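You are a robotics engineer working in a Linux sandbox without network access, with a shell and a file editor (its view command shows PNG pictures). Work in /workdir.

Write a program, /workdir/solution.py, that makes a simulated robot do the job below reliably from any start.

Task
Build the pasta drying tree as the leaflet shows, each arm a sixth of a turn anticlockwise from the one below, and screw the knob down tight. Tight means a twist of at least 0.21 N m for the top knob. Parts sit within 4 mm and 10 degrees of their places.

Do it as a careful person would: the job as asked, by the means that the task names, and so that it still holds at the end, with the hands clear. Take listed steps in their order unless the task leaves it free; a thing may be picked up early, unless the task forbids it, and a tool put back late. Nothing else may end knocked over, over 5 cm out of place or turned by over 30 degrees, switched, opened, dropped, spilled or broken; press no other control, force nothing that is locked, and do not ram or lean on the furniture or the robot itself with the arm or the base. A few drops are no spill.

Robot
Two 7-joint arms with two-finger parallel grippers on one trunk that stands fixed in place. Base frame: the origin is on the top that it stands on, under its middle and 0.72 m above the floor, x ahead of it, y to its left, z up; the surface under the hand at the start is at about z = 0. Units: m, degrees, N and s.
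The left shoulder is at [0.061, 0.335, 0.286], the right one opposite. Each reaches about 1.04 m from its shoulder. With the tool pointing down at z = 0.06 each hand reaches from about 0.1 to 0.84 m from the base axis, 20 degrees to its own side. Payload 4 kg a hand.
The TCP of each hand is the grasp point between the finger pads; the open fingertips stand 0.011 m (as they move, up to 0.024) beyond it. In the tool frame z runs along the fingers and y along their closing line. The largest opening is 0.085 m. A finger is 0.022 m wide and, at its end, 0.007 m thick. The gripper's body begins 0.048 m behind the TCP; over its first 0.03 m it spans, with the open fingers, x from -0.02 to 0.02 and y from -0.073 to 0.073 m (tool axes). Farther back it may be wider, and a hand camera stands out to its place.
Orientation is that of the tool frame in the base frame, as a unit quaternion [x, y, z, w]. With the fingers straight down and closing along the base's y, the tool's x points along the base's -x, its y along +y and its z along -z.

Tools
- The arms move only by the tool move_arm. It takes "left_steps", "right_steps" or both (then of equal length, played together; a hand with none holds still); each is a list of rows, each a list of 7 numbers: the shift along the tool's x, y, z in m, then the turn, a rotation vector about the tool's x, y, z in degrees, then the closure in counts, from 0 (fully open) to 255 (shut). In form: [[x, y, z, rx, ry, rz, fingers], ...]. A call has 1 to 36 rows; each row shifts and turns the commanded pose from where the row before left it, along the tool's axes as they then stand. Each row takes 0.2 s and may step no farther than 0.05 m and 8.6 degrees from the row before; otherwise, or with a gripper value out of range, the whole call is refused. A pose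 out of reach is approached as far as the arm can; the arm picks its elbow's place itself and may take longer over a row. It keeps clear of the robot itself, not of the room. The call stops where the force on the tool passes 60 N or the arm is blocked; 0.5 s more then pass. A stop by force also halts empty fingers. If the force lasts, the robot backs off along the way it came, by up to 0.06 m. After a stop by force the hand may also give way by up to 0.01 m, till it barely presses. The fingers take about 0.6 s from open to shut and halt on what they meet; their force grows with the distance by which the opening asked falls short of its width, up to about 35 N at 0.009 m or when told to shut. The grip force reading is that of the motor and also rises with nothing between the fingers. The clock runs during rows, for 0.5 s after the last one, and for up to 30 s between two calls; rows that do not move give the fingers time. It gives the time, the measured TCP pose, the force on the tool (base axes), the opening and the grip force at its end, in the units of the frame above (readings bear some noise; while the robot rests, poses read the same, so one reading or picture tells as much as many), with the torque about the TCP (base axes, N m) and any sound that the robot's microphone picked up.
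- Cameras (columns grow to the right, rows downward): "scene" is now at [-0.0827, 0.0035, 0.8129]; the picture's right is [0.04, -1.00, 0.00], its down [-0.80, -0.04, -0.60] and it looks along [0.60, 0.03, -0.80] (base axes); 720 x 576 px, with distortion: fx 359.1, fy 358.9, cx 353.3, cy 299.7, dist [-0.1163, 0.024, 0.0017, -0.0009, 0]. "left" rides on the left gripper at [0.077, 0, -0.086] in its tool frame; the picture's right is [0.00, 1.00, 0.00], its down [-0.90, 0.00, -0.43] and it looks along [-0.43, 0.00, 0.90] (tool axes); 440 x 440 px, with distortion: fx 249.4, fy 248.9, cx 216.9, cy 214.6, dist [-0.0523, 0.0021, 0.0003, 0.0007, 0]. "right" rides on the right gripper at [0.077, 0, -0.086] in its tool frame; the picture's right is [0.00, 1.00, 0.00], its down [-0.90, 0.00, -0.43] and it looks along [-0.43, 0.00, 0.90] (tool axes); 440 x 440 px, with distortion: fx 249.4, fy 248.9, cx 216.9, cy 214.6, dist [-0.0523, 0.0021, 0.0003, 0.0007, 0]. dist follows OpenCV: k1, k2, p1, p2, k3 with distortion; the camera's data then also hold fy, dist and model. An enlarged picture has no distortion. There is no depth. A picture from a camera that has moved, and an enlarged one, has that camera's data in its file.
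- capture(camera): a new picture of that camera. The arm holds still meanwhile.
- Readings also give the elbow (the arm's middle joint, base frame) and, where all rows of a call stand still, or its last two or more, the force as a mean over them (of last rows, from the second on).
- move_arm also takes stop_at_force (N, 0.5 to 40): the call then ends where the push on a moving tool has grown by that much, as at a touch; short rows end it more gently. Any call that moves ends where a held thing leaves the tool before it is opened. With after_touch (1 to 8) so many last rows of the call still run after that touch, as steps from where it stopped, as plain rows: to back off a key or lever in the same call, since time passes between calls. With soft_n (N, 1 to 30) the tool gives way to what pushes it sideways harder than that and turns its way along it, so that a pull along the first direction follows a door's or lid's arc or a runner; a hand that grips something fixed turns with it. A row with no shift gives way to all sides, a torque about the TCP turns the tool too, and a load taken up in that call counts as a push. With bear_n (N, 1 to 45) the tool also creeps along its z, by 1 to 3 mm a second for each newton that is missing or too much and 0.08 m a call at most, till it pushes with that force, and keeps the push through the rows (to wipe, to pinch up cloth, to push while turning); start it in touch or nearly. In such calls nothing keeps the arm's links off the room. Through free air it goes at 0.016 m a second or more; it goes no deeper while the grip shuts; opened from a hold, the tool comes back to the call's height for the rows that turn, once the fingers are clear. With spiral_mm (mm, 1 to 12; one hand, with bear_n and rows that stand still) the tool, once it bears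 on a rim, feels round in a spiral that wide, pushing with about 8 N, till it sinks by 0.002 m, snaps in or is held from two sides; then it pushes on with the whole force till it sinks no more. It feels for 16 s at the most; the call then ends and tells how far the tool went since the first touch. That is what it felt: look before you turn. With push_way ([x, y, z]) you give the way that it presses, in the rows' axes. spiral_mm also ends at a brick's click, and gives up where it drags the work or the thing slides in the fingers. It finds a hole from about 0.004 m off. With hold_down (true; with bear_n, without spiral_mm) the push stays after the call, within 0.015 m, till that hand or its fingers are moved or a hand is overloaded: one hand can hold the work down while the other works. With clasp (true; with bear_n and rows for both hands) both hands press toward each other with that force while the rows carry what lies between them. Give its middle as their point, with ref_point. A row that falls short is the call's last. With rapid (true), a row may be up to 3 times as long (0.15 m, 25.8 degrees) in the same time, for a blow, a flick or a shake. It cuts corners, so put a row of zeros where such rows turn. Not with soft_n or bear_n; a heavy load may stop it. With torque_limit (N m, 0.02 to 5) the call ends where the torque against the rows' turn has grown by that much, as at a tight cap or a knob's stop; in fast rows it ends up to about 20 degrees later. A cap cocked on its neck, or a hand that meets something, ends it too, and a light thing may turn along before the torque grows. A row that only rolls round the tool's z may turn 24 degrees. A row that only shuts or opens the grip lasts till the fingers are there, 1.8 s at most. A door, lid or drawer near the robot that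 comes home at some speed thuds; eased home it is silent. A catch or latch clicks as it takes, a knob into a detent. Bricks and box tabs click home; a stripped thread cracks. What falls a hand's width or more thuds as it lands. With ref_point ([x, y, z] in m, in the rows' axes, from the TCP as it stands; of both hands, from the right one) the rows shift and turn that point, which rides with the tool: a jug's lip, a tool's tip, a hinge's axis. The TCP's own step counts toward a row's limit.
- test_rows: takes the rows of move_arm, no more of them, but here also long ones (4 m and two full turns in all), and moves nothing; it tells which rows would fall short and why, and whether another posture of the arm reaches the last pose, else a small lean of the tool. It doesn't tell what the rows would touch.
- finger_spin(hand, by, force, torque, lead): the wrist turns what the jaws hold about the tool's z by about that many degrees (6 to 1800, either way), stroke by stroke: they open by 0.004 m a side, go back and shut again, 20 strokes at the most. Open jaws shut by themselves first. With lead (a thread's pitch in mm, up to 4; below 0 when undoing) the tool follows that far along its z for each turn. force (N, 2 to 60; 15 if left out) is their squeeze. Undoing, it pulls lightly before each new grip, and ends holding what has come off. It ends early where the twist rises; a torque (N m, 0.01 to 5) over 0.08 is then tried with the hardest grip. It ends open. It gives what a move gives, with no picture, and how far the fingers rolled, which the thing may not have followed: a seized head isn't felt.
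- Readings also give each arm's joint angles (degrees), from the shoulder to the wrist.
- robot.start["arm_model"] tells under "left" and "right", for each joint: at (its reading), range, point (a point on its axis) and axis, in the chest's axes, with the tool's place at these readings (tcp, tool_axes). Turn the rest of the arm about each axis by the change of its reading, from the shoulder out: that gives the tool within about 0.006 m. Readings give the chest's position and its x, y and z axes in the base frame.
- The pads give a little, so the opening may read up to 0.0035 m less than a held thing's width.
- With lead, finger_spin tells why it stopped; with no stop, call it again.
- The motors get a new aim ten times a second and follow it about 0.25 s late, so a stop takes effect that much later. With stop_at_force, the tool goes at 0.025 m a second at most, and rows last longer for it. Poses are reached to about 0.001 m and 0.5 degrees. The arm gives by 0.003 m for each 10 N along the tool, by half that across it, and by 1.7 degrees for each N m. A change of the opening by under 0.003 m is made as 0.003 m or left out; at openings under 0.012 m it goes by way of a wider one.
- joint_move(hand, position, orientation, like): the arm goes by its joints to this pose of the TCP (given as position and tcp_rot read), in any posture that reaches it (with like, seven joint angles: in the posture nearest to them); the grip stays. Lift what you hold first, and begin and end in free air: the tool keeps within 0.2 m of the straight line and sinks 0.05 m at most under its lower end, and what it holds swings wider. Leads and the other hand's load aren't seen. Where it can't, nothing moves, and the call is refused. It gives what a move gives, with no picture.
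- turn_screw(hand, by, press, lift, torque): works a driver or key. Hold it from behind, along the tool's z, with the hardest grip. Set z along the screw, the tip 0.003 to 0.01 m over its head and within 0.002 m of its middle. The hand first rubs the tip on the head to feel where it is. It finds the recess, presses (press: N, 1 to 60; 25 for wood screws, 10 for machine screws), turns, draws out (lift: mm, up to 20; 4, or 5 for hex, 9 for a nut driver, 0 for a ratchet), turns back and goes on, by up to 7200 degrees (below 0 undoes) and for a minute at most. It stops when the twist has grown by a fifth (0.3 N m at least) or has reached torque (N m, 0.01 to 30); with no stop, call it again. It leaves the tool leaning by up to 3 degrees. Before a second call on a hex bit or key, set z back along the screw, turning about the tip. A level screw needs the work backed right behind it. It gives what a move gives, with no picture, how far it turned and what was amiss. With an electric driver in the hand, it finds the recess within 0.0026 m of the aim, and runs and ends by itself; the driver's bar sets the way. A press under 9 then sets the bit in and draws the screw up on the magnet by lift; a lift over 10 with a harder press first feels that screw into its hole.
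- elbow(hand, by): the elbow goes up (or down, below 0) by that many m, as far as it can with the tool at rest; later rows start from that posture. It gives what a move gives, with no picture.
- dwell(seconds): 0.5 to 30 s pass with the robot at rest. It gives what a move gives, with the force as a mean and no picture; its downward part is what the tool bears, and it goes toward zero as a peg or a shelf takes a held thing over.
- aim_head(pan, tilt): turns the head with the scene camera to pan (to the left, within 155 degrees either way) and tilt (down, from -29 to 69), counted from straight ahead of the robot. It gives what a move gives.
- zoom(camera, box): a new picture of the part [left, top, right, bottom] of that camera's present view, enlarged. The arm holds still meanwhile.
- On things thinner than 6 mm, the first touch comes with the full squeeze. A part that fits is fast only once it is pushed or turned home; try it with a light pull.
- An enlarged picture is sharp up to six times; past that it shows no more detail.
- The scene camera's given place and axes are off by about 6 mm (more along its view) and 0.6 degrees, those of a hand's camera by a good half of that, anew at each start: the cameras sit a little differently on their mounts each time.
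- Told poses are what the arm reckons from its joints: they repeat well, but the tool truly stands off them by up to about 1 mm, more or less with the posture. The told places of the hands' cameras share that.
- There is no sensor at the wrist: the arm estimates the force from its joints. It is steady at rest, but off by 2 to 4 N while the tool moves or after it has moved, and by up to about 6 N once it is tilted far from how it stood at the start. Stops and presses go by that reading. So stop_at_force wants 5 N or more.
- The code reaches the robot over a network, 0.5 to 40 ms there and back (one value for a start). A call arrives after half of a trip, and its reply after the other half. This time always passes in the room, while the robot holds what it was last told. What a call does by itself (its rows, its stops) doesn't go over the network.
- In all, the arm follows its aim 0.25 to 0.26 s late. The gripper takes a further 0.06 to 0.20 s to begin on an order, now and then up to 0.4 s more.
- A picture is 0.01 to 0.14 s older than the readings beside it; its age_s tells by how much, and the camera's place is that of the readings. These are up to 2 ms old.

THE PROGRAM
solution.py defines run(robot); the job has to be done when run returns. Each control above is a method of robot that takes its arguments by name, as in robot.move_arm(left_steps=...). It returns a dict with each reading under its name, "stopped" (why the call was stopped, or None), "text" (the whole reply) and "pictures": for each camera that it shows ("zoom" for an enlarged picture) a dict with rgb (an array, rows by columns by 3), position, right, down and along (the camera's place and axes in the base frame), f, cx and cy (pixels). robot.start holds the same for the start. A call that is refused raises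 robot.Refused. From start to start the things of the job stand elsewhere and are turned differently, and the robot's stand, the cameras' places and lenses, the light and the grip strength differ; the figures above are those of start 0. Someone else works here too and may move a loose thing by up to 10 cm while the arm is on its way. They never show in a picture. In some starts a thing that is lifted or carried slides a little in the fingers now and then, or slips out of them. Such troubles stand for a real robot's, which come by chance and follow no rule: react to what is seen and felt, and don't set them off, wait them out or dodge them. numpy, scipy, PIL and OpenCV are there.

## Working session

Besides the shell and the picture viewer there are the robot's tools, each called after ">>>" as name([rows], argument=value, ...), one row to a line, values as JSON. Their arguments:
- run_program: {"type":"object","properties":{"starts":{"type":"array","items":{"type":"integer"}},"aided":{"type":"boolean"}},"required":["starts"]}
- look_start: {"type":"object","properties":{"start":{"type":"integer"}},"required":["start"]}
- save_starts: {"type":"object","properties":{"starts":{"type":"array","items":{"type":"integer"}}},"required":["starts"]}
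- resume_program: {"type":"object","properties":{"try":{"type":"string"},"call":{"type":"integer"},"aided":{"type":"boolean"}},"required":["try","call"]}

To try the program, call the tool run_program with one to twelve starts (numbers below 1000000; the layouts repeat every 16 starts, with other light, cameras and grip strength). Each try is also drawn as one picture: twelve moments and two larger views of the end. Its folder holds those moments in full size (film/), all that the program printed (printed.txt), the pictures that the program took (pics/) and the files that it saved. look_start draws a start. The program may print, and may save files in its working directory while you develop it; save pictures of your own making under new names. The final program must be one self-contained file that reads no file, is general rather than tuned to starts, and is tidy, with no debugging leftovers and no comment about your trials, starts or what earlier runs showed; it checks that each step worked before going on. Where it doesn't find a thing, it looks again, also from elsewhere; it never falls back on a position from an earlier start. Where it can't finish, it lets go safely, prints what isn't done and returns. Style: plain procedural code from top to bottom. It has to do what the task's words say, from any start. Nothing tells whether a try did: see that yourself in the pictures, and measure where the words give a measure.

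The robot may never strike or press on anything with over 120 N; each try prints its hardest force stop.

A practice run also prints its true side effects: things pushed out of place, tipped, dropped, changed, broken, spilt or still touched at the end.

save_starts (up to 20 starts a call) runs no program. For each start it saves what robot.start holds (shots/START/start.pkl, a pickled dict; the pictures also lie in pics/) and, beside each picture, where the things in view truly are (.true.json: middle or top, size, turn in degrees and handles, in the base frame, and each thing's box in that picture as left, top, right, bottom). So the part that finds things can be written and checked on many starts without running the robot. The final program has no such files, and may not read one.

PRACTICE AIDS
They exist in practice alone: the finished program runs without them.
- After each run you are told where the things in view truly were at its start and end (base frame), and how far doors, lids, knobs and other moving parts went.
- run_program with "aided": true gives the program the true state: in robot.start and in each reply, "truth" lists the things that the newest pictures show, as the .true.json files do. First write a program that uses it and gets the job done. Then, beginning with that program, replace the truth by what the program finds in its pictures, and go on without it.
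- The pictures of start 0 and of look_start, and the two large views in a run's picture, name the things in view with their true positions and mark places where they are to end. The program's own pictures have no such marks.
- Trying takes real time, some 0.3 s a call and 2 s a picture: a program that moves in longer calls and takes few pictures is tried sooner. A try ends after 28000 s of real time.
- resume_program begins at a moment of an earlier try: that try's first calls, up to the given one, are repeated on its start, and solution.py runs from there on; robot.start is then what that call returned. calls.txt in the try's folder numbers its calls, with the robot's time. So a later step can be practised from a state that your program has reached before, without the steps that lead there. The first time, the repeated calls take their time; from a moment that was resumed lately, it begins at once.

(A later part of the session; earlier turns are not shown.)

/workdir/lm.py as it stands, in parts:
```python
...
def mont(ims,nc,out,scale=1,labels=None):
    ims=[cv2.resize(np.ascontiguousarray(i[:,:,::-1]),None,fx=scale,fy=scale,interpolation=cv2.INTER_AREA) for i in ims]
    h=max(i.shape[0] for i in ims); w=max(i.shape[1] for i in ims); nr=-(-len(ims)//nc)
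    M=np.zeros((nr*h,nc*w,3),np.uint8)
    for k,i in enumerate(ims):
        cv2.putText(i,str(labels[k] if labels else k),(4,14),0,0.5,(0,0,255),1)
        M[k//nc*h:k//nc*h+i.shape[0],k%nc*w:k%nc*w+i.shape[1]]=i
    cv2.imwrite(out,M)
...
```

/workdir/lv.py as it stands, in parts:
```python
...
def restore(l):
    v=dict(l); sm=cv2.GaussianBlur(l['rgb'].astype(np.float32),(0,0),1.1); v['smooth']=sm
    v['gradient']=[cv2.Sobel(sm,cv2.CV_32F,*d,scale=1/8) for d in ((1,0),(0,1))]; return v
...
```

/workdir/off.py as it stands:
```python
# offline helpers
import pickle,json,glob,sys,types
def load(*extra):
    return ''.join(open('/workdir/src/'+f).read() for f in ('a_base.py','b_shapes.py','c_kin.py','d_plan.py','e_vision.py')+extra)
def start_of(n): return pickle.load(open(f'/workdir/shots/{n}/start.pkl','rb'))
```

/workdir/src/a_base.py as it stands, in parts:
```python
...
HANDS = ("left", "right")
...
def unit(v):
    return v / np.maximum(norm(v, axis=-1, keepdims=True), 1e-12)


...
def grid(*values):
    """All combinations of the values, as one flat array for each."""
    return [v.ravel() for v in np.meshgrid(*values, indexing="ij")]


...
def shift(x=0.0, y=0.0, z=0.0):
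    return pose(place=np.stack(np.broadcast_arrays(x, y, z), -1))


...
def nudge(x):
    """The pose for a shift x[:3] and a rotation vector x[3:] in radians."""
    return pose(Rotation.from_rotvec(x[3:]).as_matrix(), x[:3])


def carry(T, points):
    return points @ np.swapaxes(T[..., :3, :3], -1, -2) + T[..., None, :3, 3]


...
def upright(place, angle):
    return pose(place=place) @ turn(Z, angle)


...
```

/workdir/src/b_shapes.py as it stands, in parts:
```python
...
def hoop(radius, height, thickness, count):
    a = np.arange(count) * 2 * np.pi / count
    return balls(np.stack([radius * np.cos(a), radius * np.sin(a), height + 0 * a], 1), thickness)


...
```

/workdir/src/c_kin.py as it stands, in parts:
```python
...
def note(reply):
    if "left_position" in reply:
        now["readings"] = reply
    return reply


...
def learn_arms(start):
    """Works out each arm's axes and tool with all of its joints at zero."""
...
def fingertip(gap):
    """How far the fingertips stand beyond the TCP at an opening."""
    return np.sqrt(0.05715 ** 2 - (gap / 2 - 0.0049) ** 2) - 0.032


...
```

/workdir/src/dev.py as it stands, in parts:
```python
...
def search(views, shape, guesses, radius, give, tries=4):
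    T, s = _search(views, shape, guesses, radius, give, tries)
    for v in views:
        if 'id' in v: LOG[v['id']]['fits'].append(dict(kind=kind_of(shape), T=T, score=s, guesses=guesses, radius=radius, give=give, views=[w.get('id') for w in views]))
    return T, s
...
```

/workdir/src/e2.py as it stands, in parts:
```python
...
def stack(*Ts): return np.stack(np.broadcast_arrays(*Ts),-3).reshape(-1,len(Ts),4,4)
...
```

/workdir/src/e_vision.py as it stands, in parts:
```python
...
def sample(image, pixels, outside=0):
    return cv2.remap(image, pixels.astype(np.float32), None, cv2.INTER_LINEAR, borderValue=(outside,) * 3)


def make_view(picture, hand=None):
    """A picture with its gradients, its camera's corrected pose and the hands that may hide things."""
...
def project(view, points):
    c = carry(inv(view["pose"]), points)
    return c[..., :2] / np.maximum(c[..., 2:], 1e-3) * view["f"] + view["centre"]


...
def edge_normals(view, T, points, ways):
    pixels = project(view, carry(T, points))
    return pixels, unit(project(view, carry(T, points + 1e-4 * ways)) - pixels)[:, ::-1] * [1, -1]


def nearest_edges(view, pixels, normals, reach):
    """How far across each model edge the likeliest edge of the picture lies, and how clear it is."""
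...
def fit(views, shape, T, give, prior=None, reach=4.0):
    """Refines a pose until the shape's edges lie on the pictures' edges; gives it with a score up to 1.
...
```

View /workdir/tmp/a.png

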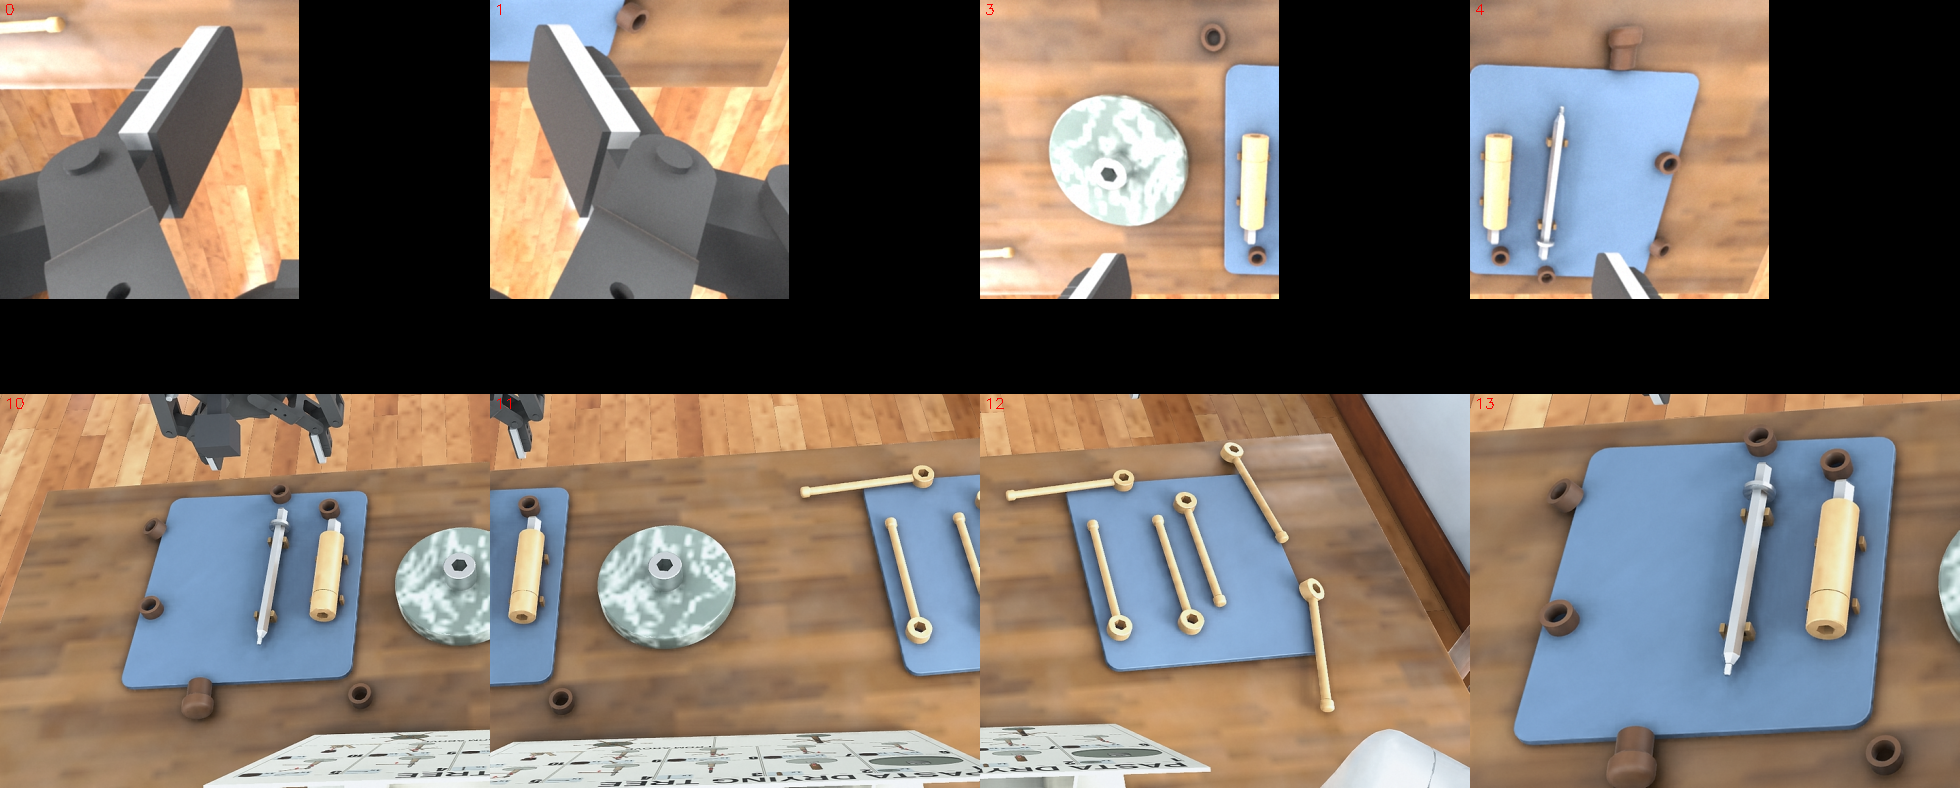

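```bash
cd /workdir && cat > tmp/c2.py <<'E'
import sys; sys.path.insert(0,'/workdir')
from off import *; from lm import mont
exec(load()); np.set_printoptions(precision=4,suppress=True,linewidth=200)
from lv import restore
s=start_of(0); note(s); learn_arms(s)
L=pickle.load(open('runs/015_start0/log.pkl','rb'))
for l in L: print(l['tag'],l['told'][:3,2],l['told'][:3,3],l['f'],l['centre'])
M={'left':nudge(np.array([.0042,.0023,-.0043,*np.radians([-.06,-.06,-.04])])),'right':nudge(np.array([-.0008,.0014,.0026,*np.radians([.1,.03,-.03])]))}
ims=[]
for i in (0,1,5,6):
    v=restore(L[i]); h=v['hand']; v['pose']=v['told']@M[h]; T,gap=v['hands'][HANDS.index(h)]
    im=cv2.resize(v['rgb'],None,fx=2,fy=2); w=gap*500; tip=fingertip(gap)*1000; sg=-1 if i%5==0 else 1
    print(w,tip)
    for a,b in [((11,w+1.3,tip),(11,w+1.3,tip-37.5)),((11,w+7.5,tip),(11,w+7.5,tip-37.5)),((11,w,tip-37.5),(11,w+7.5,tip-37.5)),((11,w,tip),(11,w+7.5,tip)),((11,w,tip),(-11,w,tip)),((-11,w,tip),(-11,w,tip-37.5)),((11,w,tip-37.5),(-11,w,tip-37.5))]:
        P=np.linspace(a,b,20)/1000*[1,sg,1]
        for u in project(v,carry(T,P)): cv2.circle(im,tuple(np.round((u*2+.5)*16).astype(int)),18,(255,0,0),-1,cv2.LINE_AA,4)
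    ims.append(im[:700,200:] if sg<0 else im[:700,:680])
mont(ims,2,'tmp/a.png',1)
E
python3 tmp/c2.py
```

```text
pad [ 0.4307  0.0009 -0.9025] [0.4092 0.4333 0.4418] 716.3 [618.4 -55.3]
pad [ 0.4307  0.001  -0.9025] [0.4092 0.4334 0.4419] 723.5 [-169.1  -57. ]
both [ 0.4307  0.0011 -0.9025] [0.4091 0.4334 0.4419] 252.8 [222.8 213.8]
hand [ 0.4307  0.0011 -0.9025] [0.4091 0.4334 0.4419] 471.2 [395.4 311.1]
hand [ 0.4308  0.0011 -0.9024] [0.4091 0.4334 0.4419] 471.3 [ 32.7 311. ]
pad [ 0.4303 -0.0008 -0.9027] [ 0.2964 -0.0332  0.3593] 716.3 [618.4 -55.3]
pad [ 0.4303 -0.0008 -0.9027] [ 0.2964 -0.0332  0.3593] 723.5 [-169.1  -57. ]
both [ 0.4303 -0.0008 -0.9027] [ 0.2964 -0.0332  0.3593] 252.8 [222.8 213.8]
hand [ 0.4303 -0.0008 -0.9027] [ 0.2964 -0.0332  0.3593] 471.2 [395.4 311.1]
hand [ 0.4303 -0.0008 -0.9027] [ 0.2964 -0.0332  0.3593] 471.3 [ 32.7 311. ]
scene200 [ 0.597   0.0265 -0.8018] [-0.0827  0.0035  0.8129] 1200.1 [874.8 296.7]
scene200 [ 0.597   0.0265 -0.8018] [-0.0827  0.0035  0.8129] 1270.8 [445.  296.1]
scene200 [ 0.597   0.0265 -0.8018] [-0.0827  0.0035  0.8129] 1235.1 [  0.9 296.6]
scene130 [ 0.597   0.0265 -0.8018] [-0.0827  0.0035  0.8129] 1863.6 [1143.9  299.9]
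scene130 [ 0.597   0.0265 -0.8018] [-0.0827  0.0035  0.8129] 1916.4 [-185.6  299.6]
42.55 10.995348585631913
42.55 10.995348585631913
42.55 10.995348585631913
42.55 10.995348585631913
```

View /workdir/tmp/a.png

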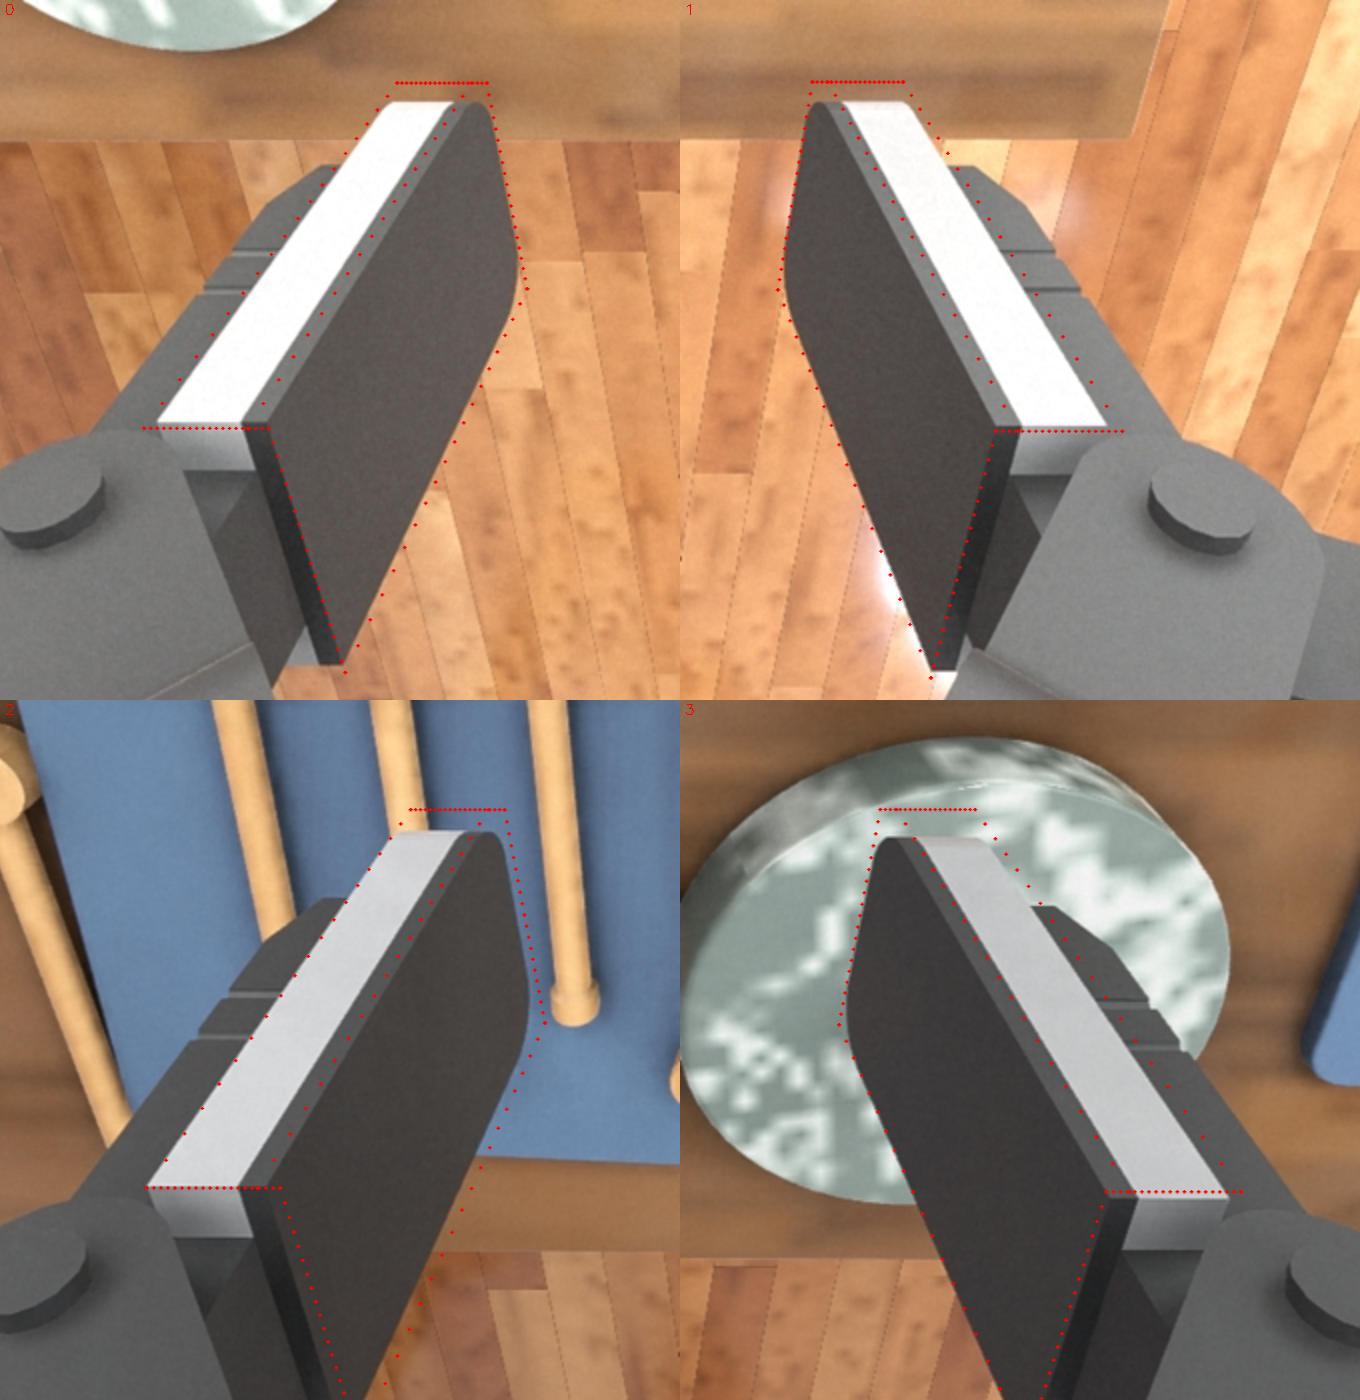

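```bash
cd /workdir && cat > tmp/c3.py <<'E'
import sys; sys.path.insert(0,'/workdir')
from off import *; from lm import mont
exec(load()); np.set_printoptions(precision=2,suppress=True,linewidth=200)
from lv import restore
def segs(p,gap):
    a,b,e,L,t,cx,cz,hw=p; w=gap*500; tip=fingertip(gap)*1000; z0=tip-L
    S=[((hw,w+a,z0+1),(hw,w+a,tip-6),30),((hw,w+b,z0+1),(hw,w+b,tip-6),30),((hw,w+a+.5,z0),(hw,w+b-.5,z0),12),((-hw,w+e,z0+1),(-hw,w+e,tip-6),20),
       ((-5,w+e,tip+t),(5,w+e,tip+t),12),((cx,w+2,tip-cz),(cx,w+6,tip-cz),12),((hw-1,w+e,z0),(-hw+1,w+e,z0),12)]
    P=np.concatenate([np.linspace(u,v,n) for u,v,n in S])/1000; W=np.concatenate([np.tile(unit(np.subtract(v,u)),(n,1)) for u,v,n in S]); I=np.concatenate([[k]*s[2] for k,s in enumerate(S)])
    return np.vstack([P*[1,-1,1],P]),np.vstack([W*[1,-1,1],W]),np.concatenate([I,I])
p=np.array([1.65,7,0.1,37.5,0,9.9,1.8,11]); D=[]
def shape_of(p,gap,M):
    P,W,I=segs(p,gap); P=carry(M,P); W=W@M[:3,:3].T
    return [dict(edges=np.stack([P,W,unit(-P),unit(P)]),r=[0,0],z=[0,0],sides=4,back=np.eye(4),hole=False)]
for n in range(8):
    s=start_of(n); note(s); learn_arms(s); L=pickle.load(open(f'runs/015_start{n}/log.pkl','rb'))
    for k,h in enumerate(HANDS):
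        V=[restore(L[5*k+i]) for i in (2,0,1)]; T,gap=V[0]['hands'][k]
        for v in V: v['hands']=[]
        sh=shape_of(p,gap,inv(V[0]['told'])@T); g=(0.005,0.005,0.4,0.4)
        F,sc=search(V[:1],sh,V[0]['told']@shift(z=[0,-.004,.004,-.008,.008]),0.0001,g) if 0 else (None,0)
        best=[]
        for G in V[0]['told']@shift(*grid([-.006,-.003,0,.003,.006],[-.006,-.003,0,.003,.006],[-.006,0,.006])):
            P=sh[0]['edges'][0]; px,nm=edge_normals(V[0],G,P,sh[0]['edges'][1]); o,st=nearest_edges(V[0],px,nm,3); best.append(((st*np.exp(-.5*(o/3)**2)).mean(),G))
        best.sort(key=lambda b:-b[0])
        F,sc=max((fit(V[:1],sh,G,g,prior=V[0]['told'],reach=4) for _,G in best[:6]),key=lambda f:f[1])
        F,s2=fit(V[1:],sh,F,g,prior=V[0]['told'],reach=3)
        m=inv(F)@V[0]['told']; x=np.concatenate([m[:3,3],Rotation.from_matrix(m[:3,:3]).as_rotvec()])
        print(n,h,round(sc,2),round(s2,2),x[:3]*1000,np.degrees(x[3:])); D.append(dict(V=V[1:],T=T,gap=gap,x=x))
for it in range(3):
    for d in D:
        d['obs']=[]; P,W,I=segs(p,d['gap']); half=len(P)//2
        for v,sl in zip(d['V'],(slice(0,half),slice(half,None))):
            v['pose']=v['told']@nudge(d['x']); px,nm=edge_normals(v,d['T'],P[sl],W[sl]); o,st=nearest_edges(v,px,nm,2.5); d['obs'].append((px+o[:,None]*nm,nm,st,sl))
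    def res(z,full=True):
        q=p.copy(); q[[0,1,3,4,6,7]]=z[:6]; R=[]
        for d,x in zip(D,z[6:].reshape(-1,6)):
            P,W,I=segs(q,d['gap']); x=x*[.001,.001,.001,.01745,.01745,.01745]
            for v,(o,nm,st,sl) in zip(d['V'],d['obs']):
                v['pose']=v['told']@nudge(x); R.append(((project(v,carry(d['T'],P[sl]))-o)*nm).sum(1)*st)
            if full: R.append(x/[.004,.004,.004,.005,.005,.005]*2)
        return np.concatenate(R)
    z=np.concatenate([p[[0,1,3,4,6,7]]]+[d['x']/[.001,.001,.001,.01745,.01745,.01745] for d in D])
    z=least_squares(res,z,loss='soft_l1',f_scale=.4,max_nfev=10).x; p[[0,1,3,4,6,7]]=z[:6]
    for d,x in zip(D,z[6:].reshape(-1,6)): d['x']=x*[.001,.001,.001,.01745,.01745,.01745]
    r=res(z,False); I=np.tile(segs(p,.085)[2],16); print(p,[(round(np.median(r[I==k]),2),round(np.median(abs(r[I==k])),2)) for k in range(7)])
print(z[6:].reshape(-1,6)); print(z[6:].reshape(-1,6).mean(0),z[6:].reshape(-1,6).std(0))
E
time python3 tmp/c3.py
```

```text
0 left 0.93 0.79 [ 4.12  2.59 -4.31] [-0.08  0.   -0.09]
0 right 0.91 0.78 [-0.81  1.64  3.37] [ 0.14  0.1  -0.35]
1 left 0.93 0.79 [-0.25 -1.03 -2.83] [ 0.05 -0.27 -0.3 ]
1 right 0.93 0.8 [ 3.85  2.09 -0.2 ] [-0.11 -0.23  0.17]
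2 left 0.93 0.81 [ 2.96 -1.06 -6.18] [ 0.14  0.22 -0.31]
2 right 0.82 0.79 [ 0.5   1.79 -7.36] [0.34 0.43 0.13]
3 left 0.92 0.79 [-2.77  0.81  1.48] [-0.33  0.21 -0.26]
3 right 0.91 0.78 [-3.64 -0.37 -3.11] [-0.02  0.    0.21]
4 left 0.93 0.8 [2.33 1.69 0.52] [-0.21  0.34  0.2 ]
4 right 0.93 0.79 [-0.67 -1.49  0.22] [-0.03  0.07 -0.23]
5 left 0.88 0.78 [2.36 2.57 0.61] [-0.13  0.2   0.13]
5 right 0.9 0.79 [2.04 1.61 3.93] [-0.39 -0.22 -0.06]
6 left 0.9 0.81 [ 3.47  5.18 -3.3 ] [0.01 0.35 0.2 ]
6 right 0.91 0.8 [-1.24  0.19 -2.03] [0.11 0.22 0.2 ]
7 left 0.92 0.78 [-1.54  2.64  3.08] [0.27 0.02 0.41]
7 right 0.92 0.81 [-2.17  0.14 -3.6 ] [ 0.1  -0.1  -0.53]
[ 1.67  6.74  0.1  37.37  0.1   9.9   1.66 10.97] [(np.float64(-0.02), np.float64(0.1)), (np.float64(0.02), np.float64(0.07)), (np.float64(0.01), np.float64(0.05)), (np.float64(0.02), np.float64(0.12)), (np.float64(-0.02), np.float64(0.09)), (np.float64(0.02), np.float64(0.14)), (np.float64(-0.02), np.float64(0.08))]
[ 1.67  6.74  0.1  35.43  2.04  9.9  -0.28 10.97] [(np.float64(-0.02), np.float64(0.1)), (np.float64(0.02), np.float64(0.06)), (np.float64(0.01), np.float64(0.05)), (np.float64(0.02), np.float64(0.11)), (np.float64(-0.02), np.float64(0.09)), (np.float64(0.01), np.float64(0.13)), (np.float64(-0.02), np.float64(0.08))]
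[ 1.67  6.74  0.1  35.43  2.04  9.9  -0.28 10.97] [(np.float64(-0.02), np.float64(0.1)), (np.float64(0.01), np.float64(0.06)), (np.float64(0.01), np.float64(0.05)), (np.float64(0.02), np.float64(0.11)), (np.float64(-0.03), np.float64(0.09)), (np.float64(0.0), np.float64(0.13)), (np.float64(-0.02), np.float64(0.08))]
[[ 4.13  1.76 -2.47 -0.06  0.   -0.09]
 [-0.82  0.8   5.23  0.16  0.11 -0.35]
 [-0.24 -1.87 -0.95  0.06 -0.28 -0.3 ]
 [ 3.87  1.3   1.66 -0.07 -0.24  0.18]
 [ 2.94 -1.88 -4.3   0.16  0.23 -0.31]
 [ 0.45  0.85 -5.46  0.3   0.45  0.12]
 [-2.74 -0.02  3.34 -0.31  0.19 -0.25]
 [-3.64 -1.21 -1.25 -0.    0.01  0.2 ]
 [ 2.31  0.89  2.37 -0.18  0.35  0.2 ]
 [-0.66 -2.3   2.09 -0.    0.06 -0.23]
 [ 2.37  1.74  2.49 -0.12  0.2   0.13]
 [ 2.07  0.77  5.81 -0.38 -0.23 -0.06]
 [ 3.41  4.33 -1.38  0.01  0.37  0.19]
 [-1.24 -0.66 -0.14  0.11  0.23  0.2 ]
 [-1.53  1.82  4.93  0.3   0.02  0.41]
 [-2.21 -0.69 -1.72  0.11 -0.08 -0.53]]
[ 0.53  0.35  0.64  0.01  0.09 -0.03] [2.42 1.68 3.27 0.19 0.21 0.26]
real	0m13.516s
user	0m13.609s
sys	0m0.345s
```

```bash
cd /workdir && cat > tmp/s1.py <<'E'
import sys; sys.path.insert(0,'/workdir')
from off import *; from lm import mont
exec(load()); np.set_printoptions(precision=2,suppress=True,linewidth=200)
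def und(p):
    K=np.array([[p['f'],0,p['cx']],[0,p['fy'],p['cy']],[0,0,1]]); q=dict(p); f=p['f']*.92
    q['rgb']=cv2.undistort(p['rgb'],K,p['dist'],None,np.array([[f,0,p['cx']],[0,f,p['cy']],[0,0,1]])); q['f']=f; return q
for n in range(16):
    s=start_of(n); note(s); learn_arms(s); T={}
    for c in ('scene','left','right'):
        for t in json.load(open(f'shots/{n}/pics/000_{c}.true.json'))['things']: T[t['name']]=t
    out=[]
    for c in ('scene','left'):
        v=make_view(und(s['pictures'][c]),c if c!='scene' else None)
        def col(P):
            x=sample(v['rgb'],project(v,np.array(P))[None])[0].astype(float)+1; x=np.median(x,0); return '%3d %5.2f %5.2f'%(x[1],np.log(x[0]/x[2]),np.log(x[1]**2/x[0]/x[2])/2)
        f=np.array(T['pasta tree foot']['centre']); sp=np.array(T['hex spindle']['centre'])
        out+=['foot',col(hoop(.055,.0255,0,30)[:,:3]+f*[1,1,0]),'tab',col(hoop(.1,0,0,30)[:,:3]+f*[1,1,0]),'mat',col(hoop(.03,.008,0,30)[:,:3]+sp*[1,1,0]+[0,.06,0]),'|']
    l=T.get('pasta tree leaflet'); print(n,*out,l and (l['centre'][:2],l['yaw']))
E
python3 tmp/s1.py; cat > tmp/s2.py <<'E'
exec(open('/workdir/tmp/s1.py').read().split('for n in')[0])
ims=[]
for n in (0,2,10,13):
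    s=start_of(n); note(s); learn_arms(s); T={}
    for c in ('scene','left','right'):
        for t in json.load(open(f'shots/{n}/pics/000_{c}.true.json'))['things']: T[t['name']]=t
    l=T['pasta tree leaflet']; P=upright([*l['centre'][:2],0],l['yaw']-90); v=make_view(und(s['pictures']['scene'])); im=cv2.resize(v['rgb'],None,fx=2,fy=2)
    for poly in ([(.0965,-.21,.005),(.0965,.21,.005),(-.055,.21,.265),(-.055,-.21,.265)],[(.09,-.19,0),(.09,.19,0),(-.0965,.19,0),(-.0965,-.19,0)]):
        px=project(v,carry(P,np.array(poly)))*2; cv2.polylines(im,[px.astype(np.int32)],True,(255,0,0),1)
    c=px.mean(0).astype(int); x=np.clip(c[0]-400,0,640); y=np.clip(c[1]-260,0,1152-440); ims.append(im[y:y+440,x:x+800])
mont(ims,2,'tmp/a.png',1)
E
python3 tmp/s2.py
```

```text
0 foot 160 -0.03  0.07 tab  78  0.67  0.03 mat 135 -0.46  0.02 | foot 211 -0.02  0.05 tab  97  0.66  0.01 mat 165 -0.40 -0.00 | ([0.207, 0.01], 103.0)
1 foot 104 -0.06  0.08 tab  61  0.60  0.05 mat  78 -0.49  0.01 | foot 159 -0.01  0.06 tab  84  0.59 -0.00 mat 121 -0.42  0.02 | None
2 foot 178 -0.03  0.05 tab  96  0.67  0.03 mat 136 -0.44  0.00 | foot 221 -0.09  0.07 tab 135  0.45  0.07 mat 167 -0.45  0.02 | None
3 foot 149  0.04  0.08 tab  77  0.71  0.03 mat 113 -0.36  0.02 | foot 178 -0.04  0.07 tab  91  0.61  0.05 mat 140 -0.41  0.02 | None
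4 foot 118  0.04  0.06 tab  58  0.72  0.01 mat  90 -0.34 -0.01 | foot 186  0.03  0.06 tab 104  0.59 -0.02 mat 144 -0.34  0.01 | None
5 foot 145  0.02  0.09 tab  69  0.75  0.06 mat 113 -0.41  0.05 | foot 182  0.06  0.07 tab  93  0.67  0.01 mat 144 -0.33  0.03 | None
6 foot 133 -0.11  0.08 tab  66  0.55  0.02 mat  92 -0.53  0.01 | foot 236 -0.04  0.04 tab 133  0.54 -0.00 mat 182 -0.44  0.01 | None
7 foot 141  0.04  0.06 tab  88  0.71  0.05 mat 116 -0.36  0.00 | foot 214 -0.01  0.07 tab 112  0.63  0.04 mat 165 -0.37  0.02 | None
8 foot 154 -0.08  0.05 tab  75  0.60  0.01 mat 125 -0.51  0.01 | foot 219 -0.13  0.05 tab 108  0.52 -0.01 mat 174 -0.48 -0.00 | None
9 foot 138 -0.13  0.05 tab  67  0.51  0.01 mat 104 -0.55 -0.02 | foot 218 -0.12  0.04 tab 106  0.45 -0.02 mat 163 -0.50  0.00 | None
10 foot 126  0.02  0.10 tab  58  0.72  0.09 mat  92 -0.43  0.04 | foot 145  0.00  0.09 tab  72  0.67  0.05 mat 127 -0.40  0.03 | None
11 foot 156 -0.09  0.05 tab 100  0.55  0.08 mat 123 -0.52  0.01 | foot 215 -0.11  0.06 tab 117  0.54  0.03 mat 167 -0.50  0.02 | None
12 foot 157 -0.17  0.08 tab  75  0.50  0.04 mat 123 -0.58  0.03 | foot 180 -0.16  0.06 tab  92  0.47  0.02 mat 150 -0.55  0.03 | None
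13 foot 150 -0.02  0.04 tab  71  0.66  0.01 mat 160  0.02 -0.03 | foot   1  0.00  0.00 tab   1  0.00  0.00 mat  39 -0.23 -0.02 | None
14 foot 170 -0.11  0.09 tab  85  0.55  0.06 mat 124 -0.53  0.04 | foot 188 -0.07  0.08 tab 111  0.49  0.01 mat 148 -0.45  0.03 | ([0.229, 0.051], 100.0)
15 foot 164 -0.07  0.07 tab  80  0.58  0.02 mat 123 -0.47  0.03 | foot 197 -0.04  0.08 tab 106  0.54  0.03 mat 156 -0.43  0.04 | ([0.183, 0.005], 92.0)Traceback (most recent call last):
  File "/workdir/tmp/s2.py", line 7, in <module>
    l=T['pasta tree leaflet']; P=upright([*l['centre'][:2],0],l['yaw']-90); v=make_view(und(s['pictures']['scene'])); im=cv2.resize(v['rgb'],None,fx=2,fy=2)
      ~^^^^^^^^^^^^^^^^^^^^^^
KeyError: 'pasta tree leaflet'
```

View /workdir/tmp/a.png

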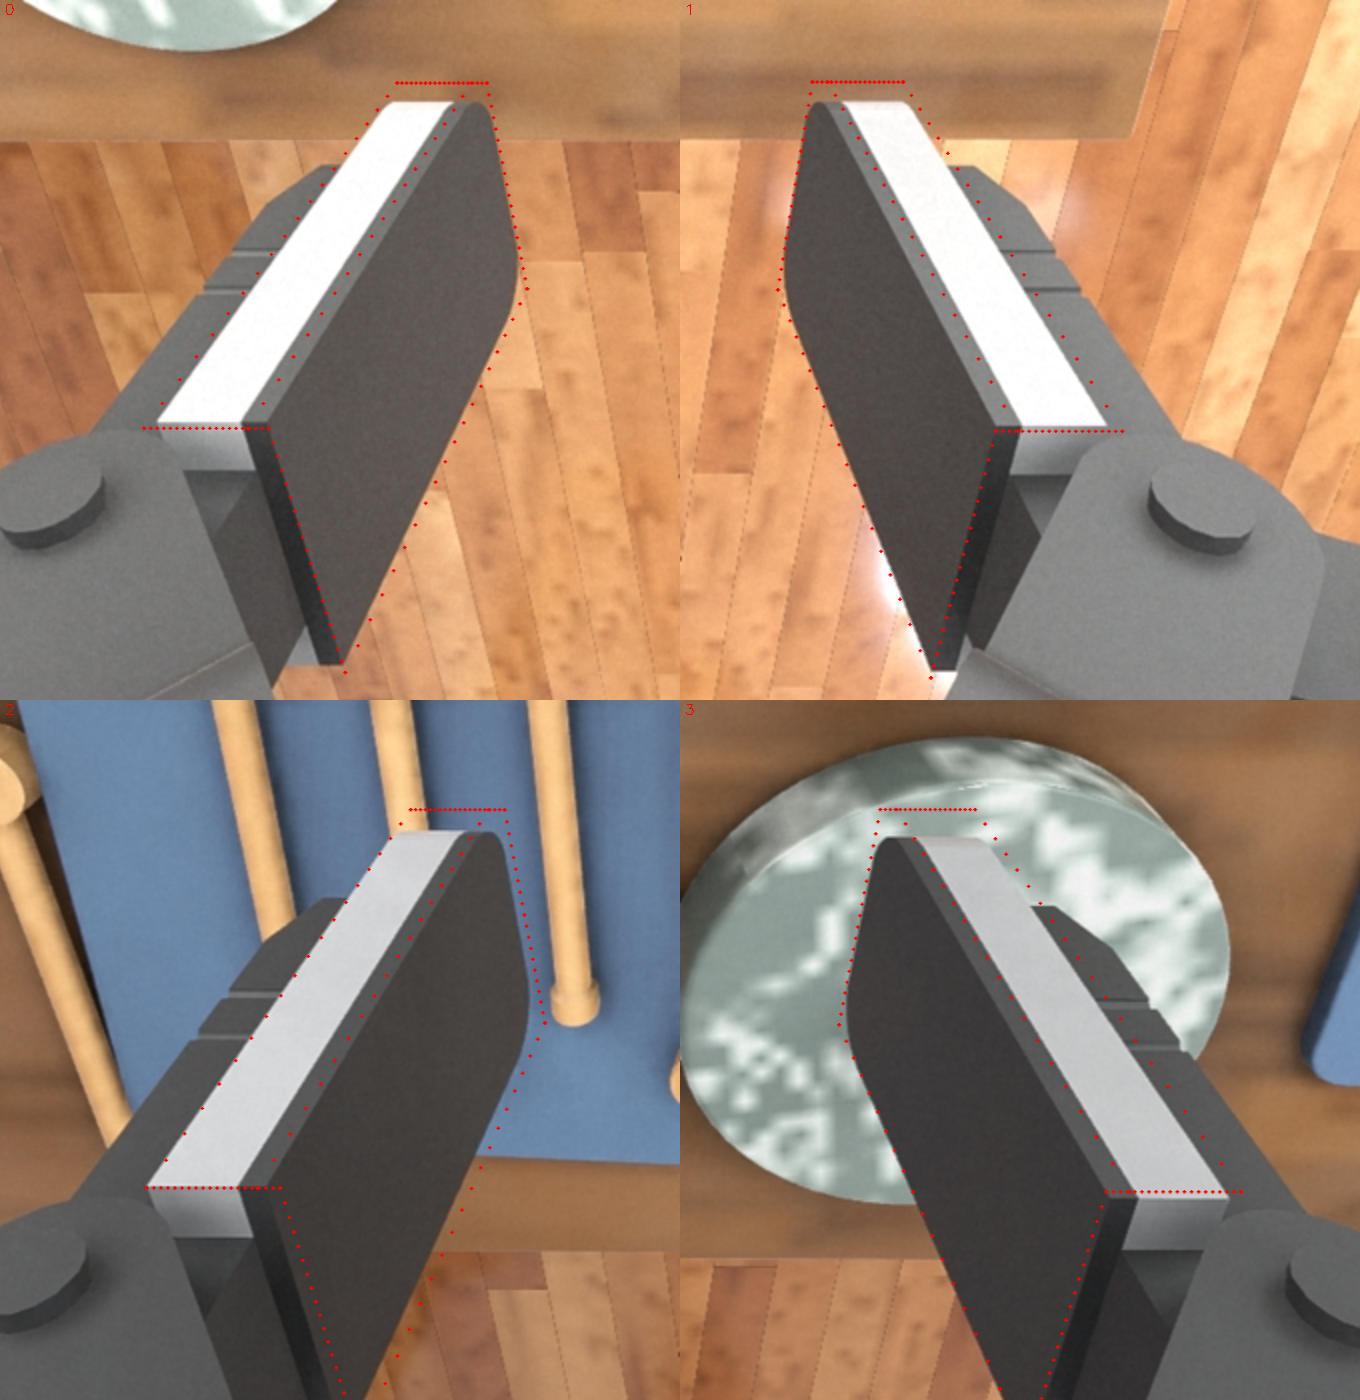

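```bash
cd /workdir && sed -i 's/(0,2,10,13)/(0,14,15)/' tmp/s2.py && python3 tmp/s2.py
```

```text
(no output)
```

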